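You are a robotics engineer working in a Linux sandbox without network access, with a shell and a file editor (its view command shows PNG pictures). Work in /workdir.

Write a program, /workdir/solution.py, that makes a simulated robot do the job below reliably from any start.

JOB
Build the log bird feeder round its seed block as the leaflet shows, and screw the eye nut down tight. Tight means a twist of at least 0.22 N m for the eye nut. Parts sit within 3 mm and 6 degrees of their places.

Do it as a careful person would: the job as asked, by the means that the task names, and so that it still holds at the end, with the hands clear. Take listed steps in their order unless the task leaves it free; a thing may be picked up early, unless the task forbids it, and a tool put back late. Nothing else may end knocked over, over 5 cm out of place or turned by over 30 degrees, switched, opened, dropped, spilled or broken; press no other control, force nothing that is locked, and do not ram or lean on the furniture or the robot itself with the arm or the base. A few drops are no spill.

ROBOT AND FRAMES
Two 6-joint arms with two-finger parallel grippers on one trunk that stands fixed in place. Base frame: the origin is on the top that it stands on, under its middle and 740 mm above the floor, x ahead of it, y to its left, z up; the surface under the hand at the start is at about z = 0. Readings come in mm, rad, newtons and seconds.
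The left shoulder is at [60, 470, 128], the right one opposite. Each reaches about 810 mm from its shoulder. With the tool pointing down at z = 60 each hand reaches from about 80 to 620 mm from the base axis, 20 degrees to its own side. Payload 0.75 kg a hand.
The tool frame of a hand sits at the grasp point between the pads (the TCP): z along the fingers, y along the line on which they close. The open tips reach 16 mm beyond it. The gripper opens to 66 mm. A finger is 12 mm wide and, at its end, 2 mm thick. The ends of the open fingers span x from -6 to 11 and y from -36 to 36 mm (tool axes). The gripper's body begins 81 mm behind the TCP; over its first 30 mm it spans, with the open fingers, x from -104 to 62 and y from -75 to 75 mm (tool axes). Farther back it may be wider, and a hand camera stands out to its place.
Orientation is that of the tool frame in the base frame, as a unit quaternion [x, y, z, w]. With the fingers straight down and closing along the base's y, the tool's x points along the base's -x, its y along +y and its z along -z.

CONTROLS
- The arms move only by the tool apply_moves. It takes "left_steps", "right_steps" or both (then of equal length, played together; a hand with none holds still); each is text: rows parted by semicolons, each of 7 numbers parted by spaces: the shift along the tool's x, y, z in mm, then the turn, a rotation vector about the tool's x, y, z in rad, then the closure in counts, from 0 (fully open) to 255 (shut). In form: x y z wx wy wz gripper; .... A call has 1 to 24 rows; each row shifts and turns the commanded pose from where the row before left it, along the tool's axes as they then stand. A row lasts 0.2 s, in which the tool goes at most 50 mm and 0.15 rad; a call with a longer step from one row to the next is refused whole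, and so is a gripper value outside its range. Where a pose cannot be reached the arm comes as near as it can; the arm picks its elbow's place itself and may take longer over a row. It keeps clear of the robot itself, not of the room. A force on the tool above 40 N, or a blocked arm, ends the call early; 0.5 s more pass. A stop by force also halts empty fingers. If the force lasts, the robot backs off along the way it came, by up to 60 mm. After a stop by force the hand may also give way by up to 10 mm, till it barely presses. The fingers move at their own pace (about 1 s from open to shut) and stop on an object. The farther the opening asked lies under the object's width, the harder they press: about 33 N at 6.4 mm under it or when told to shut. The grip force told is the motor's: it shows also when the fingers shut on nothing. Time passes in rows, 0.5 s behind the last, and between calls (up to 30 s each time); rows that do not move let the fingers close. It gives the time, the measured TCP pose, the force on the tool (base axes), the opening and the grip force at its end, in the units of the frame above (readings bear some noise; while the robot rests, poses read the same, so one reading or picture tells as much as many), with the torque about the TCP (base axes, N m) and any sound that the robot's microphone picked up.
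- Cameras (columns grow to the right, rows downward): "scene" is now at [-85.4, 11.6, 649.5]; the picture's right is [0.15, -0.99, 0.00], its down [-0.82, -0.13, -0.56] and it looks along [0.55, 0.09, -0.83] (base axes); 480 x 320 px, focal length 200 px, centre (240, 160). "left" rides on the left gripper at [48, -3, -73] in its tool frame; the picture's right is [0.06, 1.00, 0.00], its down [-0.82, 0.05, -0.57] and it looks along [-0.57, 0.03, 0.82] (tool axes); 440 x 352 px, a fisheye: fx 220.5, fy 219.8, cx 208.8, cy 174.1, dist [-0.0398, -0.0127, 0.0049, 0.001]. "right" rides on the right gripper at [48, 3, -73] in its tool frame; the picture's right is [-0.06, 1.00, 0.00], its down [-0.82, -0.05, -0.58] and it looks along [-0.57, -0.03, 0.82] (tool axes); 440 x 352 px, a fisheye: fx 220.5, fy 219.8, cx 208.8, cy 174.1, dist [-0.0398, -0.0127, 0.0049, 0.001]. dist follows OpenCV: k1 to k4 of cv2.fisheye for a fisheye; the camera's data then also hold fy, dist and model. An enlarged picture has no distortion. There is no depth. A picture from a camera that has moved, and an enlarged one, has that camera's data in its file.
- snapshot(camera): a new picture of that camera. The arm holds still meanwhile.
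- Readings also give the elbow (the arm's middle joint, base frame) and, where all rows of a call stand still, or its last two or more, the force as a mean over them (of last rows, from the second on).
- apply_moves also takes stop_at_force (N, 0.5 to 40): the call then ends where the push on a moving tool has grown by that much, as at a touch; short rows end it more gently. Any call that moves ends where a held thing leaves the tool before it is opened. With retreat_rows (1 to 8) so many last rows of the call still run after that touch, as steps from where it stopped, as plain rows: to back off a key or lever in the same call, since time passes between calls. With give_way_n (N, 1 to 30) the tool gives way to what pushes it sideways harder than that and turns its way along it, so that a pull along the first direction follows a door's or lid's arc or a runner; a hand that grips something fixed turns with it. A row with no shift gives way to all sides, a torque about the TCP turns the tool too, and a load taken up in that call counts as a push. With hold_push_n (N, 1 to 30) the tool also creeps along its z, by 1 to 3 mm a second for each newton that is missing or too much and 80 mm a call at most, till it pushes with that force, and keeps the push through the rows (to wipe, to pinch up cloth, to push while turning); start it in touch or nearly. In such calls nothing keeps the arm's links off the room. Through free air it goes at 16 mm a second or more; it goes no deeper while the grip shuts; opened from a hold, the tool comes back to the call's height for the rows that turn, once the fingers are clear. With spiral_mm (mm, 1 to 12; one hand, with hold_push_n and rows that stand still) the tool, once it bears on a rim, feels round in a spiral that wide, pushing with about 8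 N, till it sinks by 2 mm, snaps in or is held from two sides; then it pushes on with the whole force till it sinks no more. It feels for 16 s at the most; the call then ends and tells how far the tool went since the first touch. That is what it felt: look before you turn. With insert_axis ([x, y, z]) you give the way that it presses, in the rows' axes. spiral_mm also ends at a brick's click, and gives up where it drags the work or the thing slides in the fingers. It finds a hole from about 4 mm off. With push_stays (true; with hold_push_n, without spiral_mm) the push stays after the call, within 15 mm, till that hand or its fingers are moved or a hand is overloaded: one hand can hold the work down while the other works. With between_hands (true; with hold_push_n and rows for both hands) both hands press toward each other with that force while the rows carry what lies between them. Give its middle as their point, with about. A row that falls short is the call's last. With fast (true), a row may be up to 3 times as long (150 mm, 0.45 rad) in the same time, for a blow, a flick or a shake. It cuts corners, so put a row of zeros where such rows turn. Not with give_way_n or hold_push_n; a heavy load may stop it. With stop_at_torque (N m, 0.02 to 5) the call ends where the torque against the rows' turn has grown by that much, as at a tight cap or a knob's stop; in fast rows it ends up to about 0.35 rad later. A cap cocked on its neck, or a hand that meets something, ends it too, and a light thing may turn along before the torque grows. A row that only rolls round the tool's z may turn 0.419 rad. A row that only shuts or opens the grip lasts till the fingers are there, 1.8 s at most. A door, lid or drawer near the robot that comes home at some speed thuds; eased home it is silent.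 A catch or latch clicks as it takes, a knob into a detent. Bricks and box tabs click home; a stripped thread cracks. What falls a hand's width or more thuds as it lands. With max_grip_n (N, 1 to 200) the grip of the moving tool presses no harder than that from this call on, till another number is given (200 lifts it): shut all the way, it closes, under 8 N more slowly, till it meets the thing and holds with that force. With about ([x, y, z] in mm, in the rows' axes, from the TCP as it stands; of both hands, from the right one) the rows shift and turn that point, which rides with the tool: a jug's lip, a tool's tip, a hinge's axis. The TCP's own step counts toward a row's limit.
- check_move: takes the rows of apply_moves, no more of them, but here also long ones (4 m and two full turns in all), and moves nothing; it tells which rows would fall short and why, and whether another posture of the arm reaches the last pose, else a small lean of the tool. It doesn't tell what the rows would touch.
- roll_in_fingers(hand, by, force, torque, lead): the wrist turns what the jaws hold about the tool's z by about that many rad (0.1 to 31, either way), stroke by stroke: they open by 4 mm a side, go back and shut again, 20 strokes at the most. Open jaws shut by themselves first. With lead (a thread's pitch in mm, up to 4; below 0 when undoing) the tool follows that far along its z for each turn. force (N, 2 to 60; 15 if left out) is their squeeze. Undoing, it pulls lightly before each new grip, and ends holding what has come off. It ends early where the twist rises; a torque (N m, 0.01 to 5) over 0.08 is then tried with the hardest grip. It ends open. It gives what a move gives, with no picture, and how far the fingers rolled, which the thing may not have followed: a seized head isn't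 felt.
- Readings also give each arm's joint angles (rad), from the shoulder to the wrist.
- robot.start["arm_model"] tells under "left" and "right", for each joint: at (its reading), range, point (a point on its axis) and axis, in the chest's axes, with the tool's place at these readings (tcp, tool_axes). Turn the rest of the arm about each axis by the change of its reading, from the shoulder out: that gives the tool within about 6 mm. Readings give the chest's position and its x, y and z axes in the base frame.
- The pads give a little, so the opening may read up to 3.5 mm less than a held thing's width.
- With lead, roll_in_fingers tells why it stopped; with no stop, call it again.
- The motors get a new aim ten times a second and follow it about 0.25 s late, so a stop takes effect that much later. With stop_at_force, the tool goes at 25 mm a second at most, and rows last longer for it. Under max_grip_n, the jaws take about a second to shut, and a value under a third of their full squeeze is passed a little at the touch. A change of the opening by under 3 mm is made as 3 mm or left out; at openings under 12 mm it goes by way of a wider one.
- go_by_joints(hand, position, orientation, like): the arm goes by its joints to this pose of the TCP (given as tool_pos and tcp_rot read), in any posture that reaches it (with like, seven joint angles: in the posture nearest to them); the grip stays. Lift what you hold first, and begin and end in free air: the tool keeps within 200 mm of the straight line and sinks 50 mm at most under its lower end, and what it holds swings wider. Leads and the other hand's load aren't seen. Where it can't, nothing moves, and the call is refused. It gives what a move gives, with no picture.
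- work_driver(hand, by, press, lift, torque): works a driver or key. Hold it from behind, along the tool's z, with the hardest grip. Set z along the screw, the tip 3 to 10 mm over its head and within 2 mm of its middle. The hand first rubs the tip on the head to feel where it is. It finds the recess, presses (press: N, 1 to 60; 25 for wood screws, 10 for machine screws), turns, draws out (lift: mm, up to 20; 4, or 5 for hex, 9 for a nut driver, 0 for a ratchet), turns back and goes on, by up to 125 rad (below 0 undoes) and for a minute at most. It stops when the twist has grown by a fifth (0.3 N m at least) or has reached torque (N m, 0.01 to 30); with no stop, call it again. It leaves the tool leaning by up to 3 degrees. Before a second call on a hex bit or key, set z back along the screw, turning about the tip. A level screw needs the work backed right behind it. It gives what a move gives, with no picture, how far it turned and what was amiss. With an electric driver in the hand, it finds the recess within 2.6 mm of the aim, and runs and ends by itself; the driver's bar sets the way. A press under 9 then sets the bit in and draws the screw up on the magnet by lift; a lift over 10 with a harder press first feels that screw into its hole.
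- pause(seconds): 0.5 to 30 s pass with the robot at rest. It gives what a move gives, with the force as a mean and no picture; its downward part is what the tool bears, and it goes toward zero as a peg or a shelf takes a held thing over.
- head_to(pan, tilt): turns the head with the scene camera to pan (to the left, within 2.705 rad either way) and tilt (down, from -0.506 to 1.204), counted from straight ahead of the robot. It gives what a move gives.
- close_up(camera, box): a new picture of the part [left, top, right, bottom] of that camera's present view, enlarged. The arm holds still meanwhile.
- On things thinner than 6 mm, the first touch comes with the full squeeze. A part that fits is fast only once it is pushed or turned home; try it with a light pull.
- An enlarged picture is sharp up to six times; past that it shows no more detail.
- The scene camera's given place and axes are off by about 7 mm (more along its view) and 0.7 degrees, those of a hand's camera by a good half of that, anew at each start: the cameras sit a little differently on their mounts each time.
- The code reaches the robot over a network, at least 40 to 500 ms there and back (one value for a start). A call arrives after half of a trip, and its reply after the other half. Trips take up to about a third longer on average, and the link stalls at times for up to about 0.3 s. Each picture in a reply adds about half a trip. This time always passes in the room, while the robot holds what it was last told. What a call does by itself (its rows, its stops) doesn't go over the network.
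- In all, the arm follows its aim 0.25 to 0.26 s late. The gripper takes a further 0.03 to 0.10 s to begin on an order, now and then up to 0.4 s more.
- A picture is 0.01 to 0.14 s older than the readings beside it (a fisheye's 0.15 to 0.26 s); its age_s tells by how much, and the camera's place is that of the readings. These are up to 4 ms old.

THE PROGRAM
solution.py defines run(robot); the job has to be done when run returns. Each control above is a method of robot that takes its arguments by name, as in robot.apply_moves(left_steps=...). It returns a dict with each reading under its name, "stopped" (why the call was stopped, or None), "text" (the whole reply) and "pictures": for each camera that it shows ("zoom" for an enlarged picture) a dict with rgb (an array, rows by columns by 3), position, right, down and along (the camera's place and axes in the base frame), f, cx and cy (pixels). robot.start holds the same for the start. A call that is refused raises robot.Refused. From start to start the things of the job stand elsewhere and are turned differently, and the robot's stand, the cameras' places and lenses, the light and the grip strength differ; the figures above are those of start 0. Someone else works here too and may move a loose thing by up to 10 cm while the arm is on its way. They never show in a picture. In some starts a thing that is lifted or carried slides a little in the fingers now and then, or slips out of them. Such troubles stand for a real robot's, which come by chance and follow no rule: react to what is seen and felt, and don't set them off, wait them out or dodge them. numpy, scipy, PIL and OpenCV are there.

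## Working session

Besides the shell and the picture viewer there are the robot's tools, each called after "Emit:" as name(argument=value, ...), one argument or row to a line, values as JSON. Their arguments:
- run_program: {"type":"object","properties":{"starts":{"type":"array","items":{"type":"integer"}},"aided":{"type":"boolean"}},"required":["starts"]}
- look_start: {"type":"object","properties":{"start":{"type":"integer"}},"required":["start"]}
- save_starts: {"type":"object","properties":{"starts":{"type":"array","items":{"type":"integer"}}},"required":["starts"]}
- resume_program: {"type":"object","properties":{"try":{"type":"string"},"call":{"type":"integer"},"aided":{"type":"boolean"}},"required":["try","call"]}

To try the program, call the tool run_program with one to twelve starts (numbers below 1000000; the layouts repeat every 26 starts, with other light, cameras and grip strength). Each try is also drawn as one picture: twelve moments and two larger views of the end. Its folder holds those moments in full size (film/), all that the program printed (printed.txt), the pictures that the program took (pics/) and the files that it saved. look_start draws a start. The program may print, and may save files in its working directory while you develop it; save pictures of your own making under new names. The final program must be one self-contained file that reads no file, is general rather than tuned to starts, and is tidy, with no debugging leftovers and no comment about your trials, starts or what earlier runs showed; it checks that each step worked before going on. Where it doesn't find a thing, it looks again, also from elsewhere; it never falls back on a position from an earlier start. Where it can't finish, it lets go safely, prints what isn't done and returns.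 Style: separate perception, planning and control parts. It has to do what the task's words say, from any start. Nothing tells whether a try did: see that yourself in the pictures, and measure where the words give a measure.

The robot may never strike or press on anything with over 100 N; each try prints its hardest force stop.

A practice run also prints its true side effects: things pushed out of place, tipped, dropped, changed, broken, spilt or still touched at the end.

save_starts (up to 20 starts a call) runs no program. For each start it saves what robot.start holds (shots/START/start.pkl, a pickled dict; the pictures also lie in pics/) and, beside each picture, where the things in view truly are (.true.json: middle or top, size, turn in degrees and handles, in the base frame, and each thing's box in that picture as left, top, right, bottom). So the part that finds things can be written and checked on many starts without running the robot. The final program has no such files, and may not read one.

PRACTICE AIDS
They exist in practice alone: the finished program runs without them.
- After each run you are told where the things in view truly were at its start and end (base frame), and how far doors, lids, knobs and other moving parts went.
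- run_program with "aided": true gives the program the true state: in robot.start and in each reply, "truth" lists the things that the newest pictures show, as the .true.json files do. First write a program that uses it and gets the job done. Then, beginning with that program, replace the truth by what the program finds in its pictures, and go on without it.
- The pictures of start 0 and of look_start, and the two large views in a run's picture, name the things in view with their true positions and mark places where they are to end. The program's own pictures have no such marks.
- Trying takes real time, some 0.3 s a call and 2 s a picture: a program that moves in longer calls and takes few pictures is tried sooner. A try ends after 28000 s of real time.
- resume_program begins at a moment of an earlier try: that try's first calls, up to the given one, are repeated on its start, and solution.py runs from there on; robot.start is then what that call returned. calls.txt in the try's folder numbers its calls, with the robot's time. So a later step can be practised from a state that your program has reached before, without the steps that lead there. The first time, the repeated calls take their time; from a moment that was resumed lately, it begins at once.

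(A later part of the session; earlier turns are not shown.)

```bash
cd /workdir && ls && wc -l src/*.py
```

```text
build.py
dev.py
dimfit.py
exp
found.pkl
groups.pkl
groups2.pkl
groups3.pkl
kin.py
layouts.py
m.png
m0.png
m1.png
m2.png
mont.py
pics
recs.pkl
runs
shots
solution.py
src
start0
summ.py
t1.py
t10.py
t11.py
t12.py
t13.py
t14.py
t15.py
t16.py
t17.py
t18.py
t19.py
t2.py
t20.py
t21.py
t3.py
t4.py
t5.py
t6.py
t7.py
t8.py
t9.py
   270 src/a_geometry.py
   166 src/b_shapes.py
   120 src/b_tkinds.py
   339 src/c_vision.py
   173 src/d_search.py
    68 src/f_kinematics.py
   353 src/g_planning.py
   253 src/h_control.py
   149 src/i_looks.py
   237 src/j_job.py
  2128 total
```

```bash
cd /workdir && cat src/j_job.py
```

```text
# ======================================================================================
# The job
# ======================================================================================

def tool_at(position, lean=0.0, toward=0.0):
    """A tool pose that points down, leaning by so many degrees toward a heading."""
    return shift(*position) @ turn(Z, toward) @ turn(Y, 180 - lean)


class Builder:
    def __init__(self, robot):
        self.rig, self.world = Rig(robot), World()
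        self.eyes = Eyes(self.rig, self.world)

    def obstacles(self):
        """The parts that no hand holds."""
        return [part for part in self.world.parts if not any(part is arm.held for arm in self.rig.arms)]

    def space(self, arm):
        other = self.rig.other(arm)
        return Space(self.obstacles() + other.bodies + [other.held] * bool(other.held))

    @staticmethod
    def rest_pose(arm):
        return tool_at((300, np.sign(arm.link.shoulder[1]) * 480, 290))

    def begin(self):
        """Raise both hands out of the head camera's view, set up the cameras and find the parts."""
        for arm in self.rig.arms:
            arm.follow((arm.joints - 0.22 * np.eye(6)[1])[None], free=False)
            arm.renew_aim(self.rest_pose(arm))
            self.eyes.calibrate_hand(arm)
        self.eyes.first_survey()
        for arm in self.rig.arms:
            side = np.sign(arm.link.shoulder[1])
            arm.travel(tool_at((400, side * 300, 230), -10, -side * 30), self.space(arm))
            self.eyes.look(arm)

    def park(self, arm):
        if apart(arm.hand.pose, self.rest_pose(arm))[0] > 40:
            arm.travel(self.rest_pose(arm), self.space(arm))

    def approach(self, arm, station, **sights):
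        """Go to a station near things; where the hand's place there is in doubt, look from farther back first."""
        for back in (130.0, 70.0):
            doubt = arm.drift.doubt(arm.drift.posture(station))
            if np.sqrt(np.trace(doubt[:3, :3])) > back / 14:
                stops = [station @ shift(z=-back), shift(z=back / 2) @ station @ shift(z=-back / 2), shift(z=back) @ station]
                costs = stance_costs(arm.link, np.array([stops]), arm.opening, self.space(arm))
                if np.isfinite(costs.min()):
                    arm.travel(stops[np.argmin(costs)], self.space(arm))
                    self.eyes.look(arm, **sights)
        arm.travel(station, self.space(arm))

    def close_on(self, grip, helper=None, sink=0.0, force=None):
        """Bring the fingers round a part, guided by the hand's camera, and close them."""
        arm, part, tool = grip.arm, grip.part, grip.tool
        arm.spread(grip.width + (10 if helper else 12))
        self.approach(arm, part.pose @ tool @ shift(z=-BACK_OFF), helper=helper)
        for _ in range(3):
            close = (part.position, 45.0) if part.kind in (COLLAR, NUT) else None
            fit = self.eyes.look(arm, part, close=close, helper=helper)
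            if fit.shares.get(part, (0, 0))[0] < 0.45:
                raise Trouble(f'the {part.kind.name} is not where it was')
            station = part.pose @ tool @ shift(z=-BACK_OFF)
            distance, angle = apart(station, arm.hand.pose)
            if distance < 4 and angle < 3:
                break
            arm.glide(station)
        arm.glide(part.pose @ tool @ shift(z=-14), within=2.0)
        arm.glide(part.pose @ tool, within=1.3)
        if sink:
            arm.glide(shift(z=-sink) @ part.pose @ tool, pace=4.0, free=False)
        arm.squeeze(force or part.kind.squeeze)
        if abs(arm.opening + 1.5 - grip.width) > 4:
            raise Trouble(f'the fingers have not closed on the {part.kind.name}')
        part.attach(arm.hand)
        arm.held, arm.width = part, grip.width

    def take(self, grip):
        self.park(self.rig.other(grip.arm))
        self.close_on(grip, sink=3.0 * (grip.part.kind is COLLAR))
        grip.arm.glide(shift(z=25) @ grip.arm.hand.pose)

    def pinch(self, grip):
        """Lift the collar by its cone, which slides out of a firm grip; a light one holds it, if not every time."""
        arm, collar = grip.arm, grip.part
        for _ in range(12):
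            self.close_on(grip, sink=4.0, force=4.0)
            stood = collar.pose
            try:
                arm.glide(shift(z=13) @ arm.hand.pose, pace=3.0, free=False)
                if arm.opening > 24:
                    return
                arm.glide(stood @ inverse(collar.local), pace=3.0, free=False)
            except Slip:
                pass
            collar.parent, collar.local, arm.held = None, stood, None
        raise Trouble('the collar slides out of the fingers')

    def perch(self, collar):
        """Set the collar on a rail that is narrower than it, so that the fingers can reach past its rim."""
        plan = plan_perch(self.rig.arms, collar, rail_spots(self.world), Space(self.obstacles()))
        if plan is None:
            raise Trouble('there is no way to take the collar to a rail')
        grip, goal = plan
        print('perch', grip.cost, P6(grip.part.pose @ grip.tool), P6(goal))
        arm = grip.arm
        self.park(self.rig.other(arm))
        self.pinch(grip)
        rails = self.world.of(PARTS_TRAY, RACK)
        arm.travel(shift(z=10) @ goal, self.space(arm), pace=12.0)
        rail = min(rails, key=lambda part: apart(part.pose, goal)[0])
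        goal = inverse(rail.pose) @ goal
        self.eyes.look(arm, rail)
        arm.glide(rail.pose @ goal, pace=4.0, within=1.5)
        arm.glide(shift(z=-4) @ rail.pose @ goal, pace=3.0, free=False)
        arm.spread(grip.width + 12)
        collar.parent, collar.local, arm.held = None, pose((*collar.position[:2], DIM['rail_top'])), None
        arm.glide(arm.hand.pose @ shift(z=-BACK_OFF))

    def hand_over(self, giver, place, grip):
        """Hold the part at this place in the air, and have the other hand take it."""
        giver.travel(place @ inverse(giver.held.local), self.space(giver))
        self.eyes.look(giver)
        self.close_on(grip._replace(part=giver.held), giver)
        giver.spread(giver.width + 10)
        giver.held = None
        giver.glide(giver.hand.pose @ shift(z=-BACK_OFF))
        self.park(giver)

    def hover(self, arm, seat, height):
        return shift(z=height) @ self.world.floor.pose @ seat @ inverse(arm.held.local)

    def misfit(self, arm, seat, marks):
        """How far the marks of the held part are from their places."""
        return carry(arm.held.pose, marks) - carry(self.world.floor.pose @ seat, marks)

    def align(self, arm, seat, height, marks, within, **sights):
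        """Look and correct, till the marks of the held part are within so many mm of straight above their places."""
        for _ in range(5):
            self.eyes.look(arm, **sights)
            error = self.misfit(arm, seat, marks)
            print('    align', np.round(error, 1).tolist())
            if np.linalg.norm(error[:, :2], axis=1).max() < within and np.abs(error[:, 2] - height).max() < 2.0:
                return
            arm.settle(self.hover(arm, seat, height), 0.7 * within, carry(arm.held.local, marks))

    def release(self, arm, seat):
        part = arm.held
        arm.spread(arm.width + 7)
        part.parent, part.local, arm.held = self.world.floor, seat, None
        arm.glide(arm.hand.pose @ shift(z=-BACK_OFF))
        fit = self.eyes.look(arm, part)
        print('    seated', np.round(fit.shares.get(part, 0), 2), offset(part.local, seat) * [1, 1, 1, 57, 57, 57])
        part.local = seat

    def lay(self, arm, seat):
        """Lay the held log or gable into the notches."""
        self.approach(arm, self.hover(arm, seat, 25))
        self.eyes.look(arm)
        arm.glide(self.hover(arm, seat, 8))
        self.align(arm, seat, 8, [(-45, 0, 0), (45, 0, 0)], 1.2)
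        arm.glide(self.hover(arm, seat, 0), pace=3.0, free=False)
        self.release(arm, seat)

    def enter(self, arm, seat, depth):
        """Set the held part's hole on the tip of the rod, and lower it by about so much."""
        kind = arm.held.kind
        top, mouth = entry_height(kind, seat), [kind.mouth * Z]
        rod = carry(self.world.floor.pose, DIM['rod_top'] * Z)
        small = kind in (COLLAR, NUT)
        self.approach(arm, self.hover(arm, seat, top + 15))
        self.eyes.look(arm, head=(rod - 90 * Z, 150))
        sights = dict(head=(rod - 20 * Z, 110), close=(rod, 40.0) if small else None)
        for _ in range(6):
            arm.glide(self.hover(arm, seat, top + 3))
            self.align(arm, seat, top + 3, mouth, 0.7, **sights)
            arm.glide(self.hover(arm, seat, top - depth - 3), pace=3.0, free=False)
            self.eyes.look(arm, **sights)
            error = self.misfit(arm, seat, mouth)[0]
            print('    enter', error - top * Z)
            if error[2] < top - depth / 2 and np.linalg.norm(error[:2]) < 2.2:
                return
        raise Trouble(f'the {kind.name} does not go over the rod')

    def thread(self, arm, seat):
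        """Lower the held part down the rod onto its seat."""
        self.enter(arm, seat, 6.0)
        top, drop = entry_height(arm.held.kind, seat), arm.held.kind.drop
        for height in np.linspace(top, 12, int(top / 50) + 1)[1:]:
            arm.glide(self.hover(arm, seat, height), pace=10.0, free=False)
            self.eyes.look(arm)
        arm.glide(self.hover(arm, seat, drop), pace=4.0, free=False)
        self.release(arm, seat)

    def start_nut(self, arm, seat):
        """Set the nut on the rod and give it its first turn."""
        nut = arm.held
        self.enter(arm, seat, 2.0)
        arm.trace([self.hover(arm, seat @ turn(Z, -angle), -5) for angle in range(0, 76, 3)], free=False)
        arm.spread(arm.width + 12)
        angle = heading((inverse(self.world.floor.pose) @ nut.pose)[:3, 0])
        nut.parent, nut.local, arm.held = self.world.floor, shift(z=DIM['rod_top'] - 2) @ turn(Z, angle), None
        arm.glide(arm.hand.pose @ shift(z=-BACK_OFF))

    def bring(self, kind, seats):
        """Take a part of this kind to one of the seats, the harder one first."""
        floor = self.world.floor
        for collar in self.world.loose(kind) if kind is COLLAR else ():
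            if collar.pose[2, 2] > 0 and collar.position[2] < DIM['rail_top'] - 3:
                self.perch(collar)
        planner = max((Planner(self.rig.arms, self.obstacles(), kind, floor.pose @ seat) for seat in seats), key=lambda p: p.hardness)
        seat = inverse(floor.pose) @ planner.seat
        grip = planner.taking(self.world.loose(kind))
        if grip is None:
            raise Trouble(f'there is no way to take a {kind.name} to its seat')
        print(kind.name, 'cost %.1f' % grip.cost, grip.arm.side, P6(grip.part.pose), P6(grip.part.pose @ grip.tool))
        self.take(grip)
        arm = grip.arm
        planner = Planner(self.rig.arms, self.obstacles(), kind, floor.pose @ seat)
        cost, place = planner.seating(arm, grip.tool[None], [grip.width])
        if cost[0] > planner.HAND_OVER + planner.hardness:
            meeting = planner.meeting(arm, inverse(arm.held.local)[None], np.array([arm.width]), np.zeros(1))
            if meeting and meeting[2].cost < cost[0]:
                grip = meeting[2]
                print('  hand-over', P6(meeting[1]))
                self.hand_over(arm, *meeting[1:])
                arm = grip.arm
                cost, place = planner.seating(arm, grip.tool[None], [grip.width])
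        if not np.isfinite(cost[0]):
            raise Trouble(f'the {kind.name} cannot be seated as it is held')
        index = int(np.argmin([apart(each, seat)[0] for each in seats]))
        seat = inverse(planner.seat) @ place[0]
        seat = seats[index] @ seat
        (self.start_nut if kind is NUT else self.lay if kind.mouth is None else self.thread)(arm, seat)
        return index
```

```bash
cd /workdir && cat src/a_geometry.py src/b_shapes.py src/b_tkinds.py
```

```text
"""Build the log bird feeder round its seed block and screw the eye nut tight.

The file has five parts: geometry and part shapes, perception (fitting the shapes to
pictures), planning (grasps, reach, free paths), control (moving the arms) and the job.
Lengths are in mm; a pose is a 4 x 4 matrix.
"""
import collections
import copy
import itertools

import cv2
import numpy as np
from scipy.ndimage import map_coordinates
from scipy.spatial import ConvexHull, cKDTree
from scipy.spatial.transform import Rotation

# ======================================================================================
# Geometry
# ======================================================================================

X, Y, Z = np.eye(3)
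DEG = np.pi / 180


def unit(v):
    v = np.asarray(v, float)
    return v / np.maximum(np.linalg.norm(v, axis=-1, keepdims=True), 1e-12)


def rotation(vector):
    return cv2.Rodrigues(np.asarray(vector, float))[0]


def rotvec(matrix):
    return Rotation.from_matrix(matrix[:3, :3]).as_rotvec()


def pose(position=(0, 0, 0), axes=None):
    out = np.eye(4)
    out[:3, 3] = position
    if axes is not None:
        out[:3, :3] = axes
    return out


def shift(x=0.0, y=0.0, z=0.0):
    return pose((x, y, z))


def turn(axis, degrees):
    return pose(axes=rotation(np.asarray(axis, float) * degrees * DEG))


def inverse(p):
    return np.linalg.inv(p)


def carry(p, points):
    """The points, given in the frame of pose p (or of each of several), in the parent frame."""
    origin = p[:3, 3] if p.ndim == 2 else p[..., None, :3, 3]
    return np.asarray(points, float) @ np.swapaxes(p[..., :3, :3], -1, -2) + origin


def nudge(p, twist):
    """Pose p shifted by twist[:3] and turned by twist[3:] about its own origin."""
    return pose(p[:3, 3] + twist[:3], rotation(twist[3:]) @ p[:3, :3])


def offset(p, origin):
    """The twist that nudges pose origin onto pose p."""
    return np.concatenate([p[:3, 3] - origin[:3, 3], rotvec(p[:3, :3] @ origin[:3, :3].T)])


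def apart(p, q):
    """Distance in mm and angle in degrees between two poses."""
    twist = offset(p, q)
    return np.linalg.norm(twist[:3]), np.linalg.norm(twist[3:]) / DEG


def line(start, end, step=5.0):
    """Poses evenly spread from start to end, about so many mm (or half as many degrees) apart."""
    distance, angle = apart(end, start)
    count = int(max(distance, 2 * angle) / step) + 2
    return np.array([nudge(start, share * offset(end, start)) for share in np.linspace(0, 1, count)])


def axes_from(z, x):
    """Right-handed axes with the given z, and their x as near as can be to the given one."""
    z = unit(z)
    x = unit(np.asarray(x, float) - z * np.dot(x, z))
    return np.column_stack([x, np.cross(z, x), z])


def tilt_of(direction):
    """The angle in degrees between a direction and straight up."""
    return np.arccos(np.clip(unit(direction)[2], -1, 1)) / DEG


def heading(direction):
    return np.arctan2(direction[1], direction[0]) / DEG


def wrapped(degrees, period=360.0):
    return (degrees + period / 2) % period - period / 2


class Solid:
    """A convex piece of one material: the hull of some corner points."""

    def __init__(self, corners, material):
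        hull = ConvexHull(corners)
        self.material = material
        self.corners = hull.points[hull.vertices]
        self.triangles = hull.points[hull.simplices]
        self.triangle_normals = hull.equations[:, :3]
        _, first = np.unique(np.round(hull.equations, 4) + 0.0, axis=0, return_index=True)
        self.planes = hull.equations[first]
        self.low, self.high = hull.min_bound, hull.max_bound
        self.edges = []
        for a, others in enumerate(hull.neighbors):
            for k, b in enumerate(others):
                normals = hull.equations[[a, b], :3]
                if a < b and normals[0] @ normals[1] < 0.9999:
                    self.edges.append((*hull.points[np.delete(hull.simplices[a], k)], *normals))

    def depth(self, points):
        """How far the points lie inside (negative outside)."""
        return -(points @ self.planes[:, :3].T + self.planes[:, 3]).max(axis=1)

    def entry(self, eye, rays):
        """For each ray from the eye, the multiple of it at which it enters (inf: it misses)."""
        gap = -(self.planes[:, :3] @ eye + self.planes[:, 3])
        rate = rays @ self.planes[:, :3].T
        rate[np.abs(rate) < 1e-9] = 1e-9
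        reach = gap / rate
        enter = np.where(rate < 0, reach, 0).max(axis=1)
        leave = np.where(rate > 0, reach, np.inf).min(axis=1)
        return np.where(enter < leave, enter, np.inf)


class Shape:
    """A union of solids, sampled for its visible edges and for its skin."""

    def __init__(self, solids, marks=(), step=3.0, creases=True):
        self.solids = solids
        self.corners = np.vstack([s.corners for s in solids])
        self.low, self.high = self.corners.min(axis=0), self.corners.max(axis=0)
        self._sample_edges(marks, step)
        self._sample_skin(step)
        self.sharp &= creases

    def _covered(self, points, own):
        inside = np.zeros(len(points), bool)
        for solid in self.solids:
            if solid is not own:
                inside |= solid.depth(points) > 0
        return inside

    def _sample_edges(self, marks, step):
        """Each sample: point, tangent, the two face normals, its length and its material."""
        blocks = []
        for solid in [*self.solids, None]:
            rows = []
            for a, b, n1, n2 in (solid.edges if solid else marks):
                length = np.linalg.norm(b - a)
                count = max(1, int(round(length / step)))
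                for t in (np.arange(count) + 0.5) / count:
                    rows.append([*(a + t * (b - a)), *unit(b - a), *n1, *n2, length / count,
                                 solid.material if solid else ANY])
            if rows:
                rows = np.array(rows)
                point, n1, n2 = rows[:, 0:3], rows[:, 6:9], rows[:, 9:12]
                if solid:
                    rows = rows[~self._covered(point + 0.3 * n1 - 0.1 * n2, solid)
                                & ~self._covered(point + 0.3 * n2 - 0.1 * n1, solid)]
                blocks.append(rows)
        rows = np.vstack(blocks)
        self.points, self.tangents = rows[:, 0:3], rows[:, 3:6]
        self.normals = rows[:, 6:9], rows[:, 9:12]
        self.lengths, self.materials = rows[:, 12], rows[:, 13].astype(int)
        self.sharp = (np.sum(rows[:, 6:9] * rows[:, 9:12], axis=1) < 0.8) | (self.materials == ANY)

    def _sample_skin(self, step):
        random = np.random.default_rng(0)
        blocks = []
        for solid in self.solids:
            a, b, c = solid.triangles.transpose(1, 0, 2)
            area = np.linalg.norm(np.cross(b - a, c - a), axis=1) / 2
            pick = random.choice(len(area), int(4 * area.sum() / step ** 2) + 8, p=area / area.sum())
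            points = np.einsum('nk,nkj->nj', random.dirichlet([1, 1, 1], len(pick)), solid.triangles[pick])
            normals = solid.triangle_normals[pick]
            rows = np.column_stack([points, normals, np.full(len(pick), solid.material)])
            blocks.append(rows[~self._covered(points + 0.3 * normals, solid)])
        rows = np.vstack(blocks)
        rows = rows[np.sort(np.unique(np.floor(rows[:, :3] / step), axis=0, return_index=True)[1])]
        rows = random.permutation(rows)
        self.skin, self.skin_normals, self.skin_materials = rows[:, :3], rows[:, 3:6], rows[:, 6].astype(int)

    def distance(self, points):
        """A lower bound of how far the points lie outside."""
        return np.min([-solid.depth(points) for solid in self.solids], axis=0)

    def dots(self, spacing):
        """Points about so far apart that cover the surface, its edges included."""
        points = np.vstack([self.corners, self.points[self.sharp], self.skin])
        tree, open_ = cKDTree(points), np.ones(len(points), bool)
        chosen = []
        for k in range(len(points)):
            if open_[k]:
                chosen.append(k)
                open_[tree.query_ball_point(points[k], 0.8 * spacing)] = False
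        return points[chosen]

    def outline(self, eye):
        """Indices of the edge samples that face the eye, and which of them are silhouette."""
        toward = eye - self.points
        front = [np.sum(toward * n, axis=1) > 0 for n in self.normals]
        rim = front[0] != front[1]
        index = np.flatnonzero(rim | (self.sharp & front[0]))
        return index, rim[index]

    def entry(self, eye, rays):
        """The multiple of each ray at which it first meets the shape, and the material there."""
        nearest = np.full(len(rays), np.inf)
        material = np.full(len(rays), ANY)
        safe = np.where(np.abs(rays) < 1e-9, 1e-9, rays)

        def through_box(box, among):
            a, b = (box.low - eye) / safe[among], (box.high - eye) / safe[among]
            leave = np.maximum(a, b).min(axis=1)
            return among[(np.minimum(a, b).max(axis=1) <= leave) & (leave > 0)]

        near = through_box(self, np.arange(len(rays)))
        for solid in self.solids if len(near) else ():
            index = through_box(solid, near)
            if len(index):
                reach = solid.entry(eye, rays[index])
                closer = reach < nearest[index]
                nearest[index[closer]], material[index[closer]] = reach[closer], solid.material
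        return nearest, material


class Backdrop(Shape):
    """A shape that hides nothing: it counts as lying behind all else."""

    def entry(self, eye, rays):
        reach, material = super().entry(eye, rays)
        return 2 * reach, material


def block(low, high):
    return np.array(list(itertools.product(*zip(low, high))), float)


def circle(radius, count=32):
    angle = (np.arange(count) + 0.5) * 2 * np.pi / count
    return radius * np.column_stack([np.cos(angle), np.sin(angle)])


def extrude(section, axis, start, end):
    """Corners of a prism: a 2-D section in the other two axes, drawn along one axis."""
    return np.vstack([np.insert(np.asarray(section, float), axis, at, axis=1) for at in (start, end)])


def rim_marks(radius, height, facing):
    """The rim of a round hole in a level face, as edges."""
    ring = np.insert(circle(radius, 20), 2, height, axis=1)
    return [(a, b, facing * Z, facing * Z) for a, b in zip(ring, np.roll(ring, 1, axis=0))]


# ======================================================================================
# The shapes of the parts
# ======================================================================================

WOOD, BOARD, RED, COPPER, SEED, ROOFING, STEEL, TRAY, MAT, PAPER, BLACK, ANY = range(12)

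DIM = dict(log_r=11.0, log_half=67.4, notch_at=45.0, notch_half=10.5, flat=8.0,
           floor_half=85.0, floor_top=14.0, sill_z=19.0, rod_r=2.9, rod_top=205.7, thread_z=186.0,
           seed_r=27.0, seed_half=37.5, seed_bore=4.4,
           gable_t=6.0, gable_half=67.4, gable_eave=11.2, gable_top=50.0,
           ridge_w=11.0, ridge_half=80.0, ridge_h=21.0, roof_half=78.2, roof_w=88.0, roof_drop=72.0, roof_t=6.2,
           roof_z=21.9, roof_hole=4.4,
           collar_r0=14.0, collar_r1=11.0, collar_h=9.0, collar_bore=3.75,
           boss_r=9.0, boss_h=11.0, ring_r=13.3, ring_t=3.5, ring_z=26.0,
           tray_foot=2.7, tray_top=10.7, rail_top=18.2, rack_x=115.0, rack_y=150.0, rack_rail_x=105.5, rail_half=9.5,
           tray_x=125.0, tray_y=150.0, tray_rail_x=-45.0, tray_rail_y=-110.0, tray_rail_half=38.0,
           leaf_half=210.0, leaf_back=137.0, leaf_top=263.0, leaf_t=4.0, leaf_base=193.0, leaf_rib=125.0, leaf_rib_top=0.85,
           peg_x=88.0, peg_y0=-111.0, peg_y1=-20.0, peg_y2=60.0, peg_r=2.3, peg_top=17.5,
           tip_z=16.0, tip_a=-1.7, tip_b=8.4, tip_t=1.55, fa=-17.4, fb=17.4, fi=4.35, fo=21.6)


def log_pieces(top_notches=True, lower=-np.inf):
    """Corner sets of a log along x, with a flat notch above and below near each end."""
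    d = DIM
    whole = circle(d['log_r'])
    cut = []
    for a, b in zip(whole, np.roll(whole, -1, axis=0)):
        top = d['flat'] if top_notches else np.inf
        if -d['flat'] <= a[1] <= top:
            cut.append(a)
        for level in (-d['flat'], top):
            if (a[1] - level) * (b[1] - level) < 0:
                cut.append(a + (b - a) * (level - a[1]) / (b[1] - a[1]))
    inner, outer = d['notch_at'] - d['notch_half'], d['notch_at'] + d['notch_half']
    stops = [-d['log_half'], -outer, -inner, inner, outer, d['log_half']]
    pieces = [extrude(cut if k % 2 else whole, 0, stops[k], stops[k + 1]) for k in range(5)]
    for piece in pieces:
        piece[:, 2] = np.maximum(piece[:, 2], lower)
    return pieces


def log_shape():
    return Shape([Solid(p, WOOD) for p in log_pieces()])


def gable_shape():
    d = DIM
    h = d['gable_half']
    board = extrude([(-h, 0), (h, 0), (h, d['gable_eave']), (0, d['gable_top']), (-h, d['gable_eave'])],
                    1, -d['gable_t'], d['gable_t'])
    return Shape([Solid(p, WOOD) for p in log_pieces(top_notches=False)] + [Solid(board, RED)])


def floor_shape():
    d = DIM
    h = d['floor_half']
    solids = [Solid(block((-h, -h, 0), (h, h, d['floor_top'])), BOARD),
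              Solid(extrude(circle(d['rod_r'], 16), 2, d['floor_top'], d['rod_top']), STEEL)]
    for side in (-1, 1):
        solids += [Solid(p + (0, side * d['notch_at'], d['sill_z']), WOOD)
                   for p in log_pieces(lower=d['floor_top'] - d['sill_z'] - 0.5)]
    return Shape(solids)


def seed_shape():
    d = DIM
    h = d['seed_half']
    return Shape([Solid(extrude(circle(d['seed_r'], 48), 2, -h, h), SEED)],
                 rim_marks(d['seed_bore'], h, 1) + rim_marks(d['seed_bore'], -h, -1))


def roof_shape():
    """The ridge runs along x; the origin is the middle of the hole in its top face."""
    d = DIM
    solids = [Solid(block((-d['ridge_half'], -d['ridge_w'], -d['ridge_h']), (d['ridge_half'], d['ridge_w'], 0)), WOOD)]
    inner = np.array([d['ridge_w'], -d['roof_z']])
    slope = unit(np.array([d['roof_w'], -d['roof_drop'] + 0.87 * d['roof_t']]) - inner)
    down = np.array([slope[1], -slope[0]]) * d['roof_t']
    outer = inner + slope * (d['roof_w'] - inner[0]) / slope[0]
    for side in (-1, 1):
        section = np.array([inner, outer, outer + down, inner + down]) * (side, 1)
        solids.append(Solid(extrude(section, 0, -d['roof_half'], d['roof_half']), ROOFING))
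    return Shape(solids, rim_marks(d['roof_hole'], 0, 1))


def collar_shape():
    """The origin is the middle of the wide face."""
    d = DIM
    cone = np.vstack([np.insert(circle(d['collar_r0']), 2, 0, axis=1),
                      np.insert(circle(d['collar_r1']), 2, d['collar_h'], axis=1)])
    return Shape([Solid(cone, COPPER)],
                 rim_marks(d['collar_bore'], d['collar_h'], 1) + rim_marks(d['collar_bore'], 0, -1), step=2.0)


def nut_shape():
    """The origin is the mouth of the thread; the ring stands in the x-z plane."""
    d = DIM
    solids = [Solid(extrude(circle(d['boss_r']), 2, 0, d['boss_h']), STEEL)]
    tube = np.insert(circle(d['ring_t'], 16), 2, 0, axis=1) + (d['ring_r'], 0, 0)
    cuts = [carry(shift(z=d['ring_z']) @ turn(Y, a), tube) for a in np.linspace(0, 360, 25)]
    solids += [Solid(np.vstack(pair), STEEL) for pair in zip(cuts, cuts[1:])]
    return Shape(solids, step=2.0)


def rack_shape(loaded=False):
    d = DIM
    solids = [Solid(block((-d['rack_x'], -d['rack_y'], d['tray_foot']), (d['rack_x'], d['rack_y'], d['tray_top'])), TRAY)]
    for y in (a + b * d['notch_at'] for a in (-76, 76) for b in (-1, 1)):
        solids.append(Solid(block((-d['rack_rail_x'], y - d['rail_half'], d['tray_top']),
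                                  (d['rack_rail_x'], y + d['rail_half'], d['rail_top'])), TRAY))
    for x, y in itertools.product(range(-88, 89, 44), (-76, 76)) if loaded else ():
        log = extrude(circle(d['log_r'], 16) + (x, d['rail_top'] + d['flat']), 1, y - d['log_half'], y + d['log_half'])
        solids.append(Solid(log, WOOD))
    return Shape(solids, step=4.0)


def tray_shape():
    d = DIM
    solids = [Solid(block((-d['tray_x'], -d['tray_y'], d['tray_foot']), (d['tray_x'], d['tray_y'], d['tray_top'])), TRAY)]
    y, h = d['tray_rail_y'], d['tray_rail_half']
    for x in (d['tray_rail_x'] + b * d['notch_at'] for b in (-1, 1)):
        solids.append(Solid(block((x - d['rail_half'], y - h, d['tray_top']), (x + d['rail_half'], y + h, d['rail_top'])), TRAY))
    for y in (d['peg_y0'], d['peg_y1'], d['peg_y2']):
        solids.append(Solid(extrude(circle(d['peg_r'], 12) + (d['peg_x'], y), 2, d['tray_top'], d['peg_top']), TRAY))
    return Shape(solids, step=4.0)


def leaflet_shape():
    """The sheet leans back from its foot line, which runs along y through the origin."""
    d = DIM
    section = [(0, 0), (-d['leaf_t'], 0), (-d['leaf_back'], d['leaf_top']), (-d['leaf_back'] - d['leaf_t'], d['leaf_top'] - 1)]
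    rib = [(-d['leaf_t'], 0), (10 - d['leaf_base'], 0), np.multiply(section[-1], d['leaf_rib_top'])]
    pieces = [extrude(section, 1, -d['leaf_half'], d['leaf_half']),
              block((-d['leaf_base'], -d['leaf_half'], 0), (-d['leaf_t'], d['leaf_half'], 2))]
    pieces += [extrude(rib, 1, side * d['leaf_rib'] - 2, side * d['leaf_rib'] + 2) for side in (-1, 1)]
    return Shape([Solid(piece, PAPER) for piece in pieces], step=6.0)


def finger_sections(side):
    d = DIM
    rows = [(d['tip_z'], d['tip_a'], d['tip_b'], 0.0, d['tip_t']), (-29.0, d['fa'], d['fb'], d['fi'], d['fo']),
            (-41.0, -22.0, 29.0, 5.3, 26.0), (-56.0, -25.0, 30.0, 6.5, 28.0), (-77.0, -17.0, 22.0, 6.5, 28.0)]
    return [block((a, inner, z), (b, outer, z)) * (1, side, 1) for z, a, b, inner, outer in rows]


def fingertip_shape(side):
    return Shape([Solid(np.vstack(finger_sections(side)[:2]), BLACK)], step=2.0, creases=False)


def finger_root_shape(side):
    sections = finger_sections(side)
    return Shape([Solid(np.vstack(pair), BLACK) for pair in zip(sections[1:], sections[2:])], step=6.0)


def palm_shape():
    boxes = [((-17, -76, -102), (23, 76, -77)), ((-35, -30, -142), (20, 30, -98)),
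             ((-108, -24, -142), (-34, 24, -95)), ((-35, -35, -215), (35, 35, -140)),
             ((20, -9, -97), (62, 9, -74))]
    return Shape([Solid(block(*b), BLACK) for b in boxes], step=8.0)


def limb_shape():
    """The upper arm or the forearm, along z from the joint that carries it."""
    return Shape([Solid(extrude(circle(42, 8), 2, -20, 320), BLACK)], step=12.0)


# ======================================================================================
# The kinds of parts: where they belong, how they can lie, and how they can be held
# ======================================================================================

TIPS = {side: fingertip_shape(side) for side in (-1, 1)}
ROOTS = {side: finger_root_shape(side) for side in (-1, 1)}
PALM, LIMB = palm_shape(), limb_shape()
PAD_X = 3.3
FULL_OPENING = 66.0


def grasp(point, pitch, flip, depth, yaw=0.0, roll=0.0):
    """A tool pose that closes along y on a point, leaning toward +x by pitch.

    The fingertips reach depth beyond the point. With flip 0 the camera is on the upper side.
    """
    return (shift(*point) @ turn(Z, yaw) @ turn(X, roll) @ turn(Y, 180 + pitch) @ turn(Z, flip)
            @ shift(x=-PAD_X, z=depth - DIM['tip_z']))


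class Kind:
    """What all parts of one kind share.

    count: how many there are; rests: the ways it can lie, and wobble: by how many degrees they
    may be off; alike: the turns that leave it looking the same; seated: those that its seat
    allows; grasps: rows of tool pose, width between the fingers and cost; squeeze: the grip force;
    mouth: the height at which the rod enters it; looks: the shape that it is recognised by.
    """

    def __init__(self, name, shape, count=1, rests=(), wobble=0.05, alike=(np.eye(4),), seated=None,
                 grasps=(), squeeze=20.0, mouth=None, drop=0.0, looks=None):
        self.name, self.shape, self.count, self.wobble, self.squeeze = name, shape, count, wobble, squeeze
        self.mouth, self.drop, self.looks = mouth, drop, looks or shape
        self.rests = np.array([shift(z=-carry(rest, shape.corners)[:, 2].min()) @ rest for rest in rests] or [np.eye(4)])
        self.alike = np.array(alike)
        self.seated = self.alike if seated is None else np.array(seated)
        self.tools, self.widths, self.costs = (np.array([row[k] for row in grasps]) for k in range(3))
        self.dots = shape.dots(np.clip(np.ptp(shape.corners, axis=0).max() / 14, 4, 10))


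def spins(count):
    return [turn(Z, 360 * k / count) for k in range(count)]


def either_way_up(turns):
    return turns + [t @ turn(X, 180) for t in turns]


def log_grasps():
    return [(grasp((along, 0, 0), pitch, flip, depth, roll=roll), 22.0,
             (along / 32) ** 2 + (roll / 25) ** 2 + (pitch / 50) ** 2 + (9 - depth) / 4)
            for along in (0, 12, 22, 30, 60) for pitch in (-30, -15, 0, 15, 25, 32, 39, 46, 54)
            for roll in (-50, -40, -30, -20, -10, 0, 10, 20, 30, 40, 50) for flip in (0, 180) for depth in (5, 8)]


def gable_grasps():
    return [(grasp((along, 0, 25 - 0.2 * along), pitch, flip, 7), 12.0, (along / 20) ** 2 + (pitch / 50) ** 2)
            for along in (0, 12, 24) for pitch in range(-60, 61, 6) for flip in (0, 180)]


def seed_grasps():
    return [(grasp((0, 0, height), pitch, flip, depth), 54.0, ((pitch - 60) / 30) ** 2 + (9 - depth) / 4 + height / 40)
            for height in (0, 12, 24) for pitch in range(42, 91, 6) for flip in (0, 180) for depth in (5, 9)]


def roof_grasps():
    return [(grasp((along, 0, -10), pitch, flip, 6), 22.0, (along / 25) ** 2 + (pitch / 60) ** 2)
            for along in (0, 12, 24, 40) for pitch in range(24, 85, 6) for flip in (0, 180)]


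def collar_grasps():
    """By the rim, with the fingertips reaching past it."""
    return [(shift(x=-2.5) @ grasp((0, 0, 5 * np.sin(pitch * DEG) - 3.5), pitch, flip, 0), 27.0, ((pitch - 30) / 20) ** 2)
            for pitch in range(20, 56, 5) for flip in (0, 180)]


def collar_pinches():
    """By the cone, where the collar stands on a flat top."""
    return np.array([shift(x=-4) @ grasp((0, 0, 5 * np.sin(pitch * DEG) + 3), pitch, flip, 0)
                     for pitch in range(10, 41, 5) for flip in (0, 180)])


def nut_grasps():
    by_boss = [(grasp((0, 0, 4.5), pitch, flip, depth, yaw=yaw), 18.0, 0.5 + (6 - depth) / 3)
               for yaw in (-90, 90) for pitch in range(70, 131, 6) for flip in (0, 180) for depth in (3, 6)]
    by_ring = [(grasp((0, 0, DIM['ring_z']), pitch, flip, depth), 7.0, ((pitch - 35) / 30) ** 2 + (10 - depth) / 8)
               for pitch in range(20, 66, 5) for flip in (0, 180) for depth in (0, 10)]
    return by_boss + by_ring


UPRIGHT = np.eye(4)
FLOOR = Kind('floor', floor_shape(), alike=spins(2))
RACK = Kind('log rack', rack_shape(), alike=spins(2), looks=rack_shape(loaded=True))
PARTS_TRAY = Kind('tray', tray_shape())
LEAFLET = Kind('leaflet', leaflet_shape())
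SEED_BLOCK = Kind('seed block', seed_shape(), 1, [UPRIGHT, turn(X, 90)], 4.0, either_way_up(spins(36)),
                  grasps=seed_grasps(), squeeze=12.0, mouth=-DIM['seed_half'])
LOG = Kind('log', log_shape(), 10, [UPRIGHT], 3.0, either_way_up(spins(2)), grasps=log_grasps())
GABLE = Kind('gable', gable_shape(), 2, [UPRIGHT, turn(X, 96)], 5.0, spins(2), grasps=gable_grasps())
ROOF = Kind('roof', roof_shape(), 1, [UPRIGHT], 5.0, spins(2), grasps=roof_grasps(), squeeze=30.0, mouth=-DIM['ridge_h'])
COLLAR = Kind('collar', collar_shape(), 1, [UPRIGHT, turn(X, 180)], 4.0, spins(36), grasps=collar_grasps(), squeeze=15.0,
              mouth=0.0, drop=8.0)
NUT = Kind('eye nut', nut_shape(), 1, [UPRIGHT, turn(X, 100)], 10.0, spins(2), seated=spins(36), grasps=nut_grasps(),
           mouth=0.0)
KINDS = (LEAFLET, RACK, FLOOR, GABLE, ROOF, PARTS_TRAY, SEED_BLOCK, LOG, COLLAR, NUT)
FIXTURES = (LEAFLET, FLOOR, PARTS_TRAY, RACK)


def assembly():
    """The leaflet's steps: each a kind of part and its seats in the floor's frame."""
    d = DIM
    steps = [(SEED_BLOCK, [shift(z=d['floor_top'] + d['seed_half'] + 1)])]
    for layer in range(1, 7):
        height = d['sill_z'] + 2 * d['flat'] * layer
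        seats = [turn(Z, 90 * (layer % 2)) @ shift(0, side * d['notch_at'], height) for side in (-1, 1)]
        steps.append((LOG if layer < 6 else GABLE, seats))
    ridge = height + d['gable_top'] + 23.0
    return steps + [(ROOF, [shift(z=ridge) @ turn(Z, 90)]), (COLLAR, [shift(z=ridge)]), (NUT, [shift(z=d['rod_top'])])]
```

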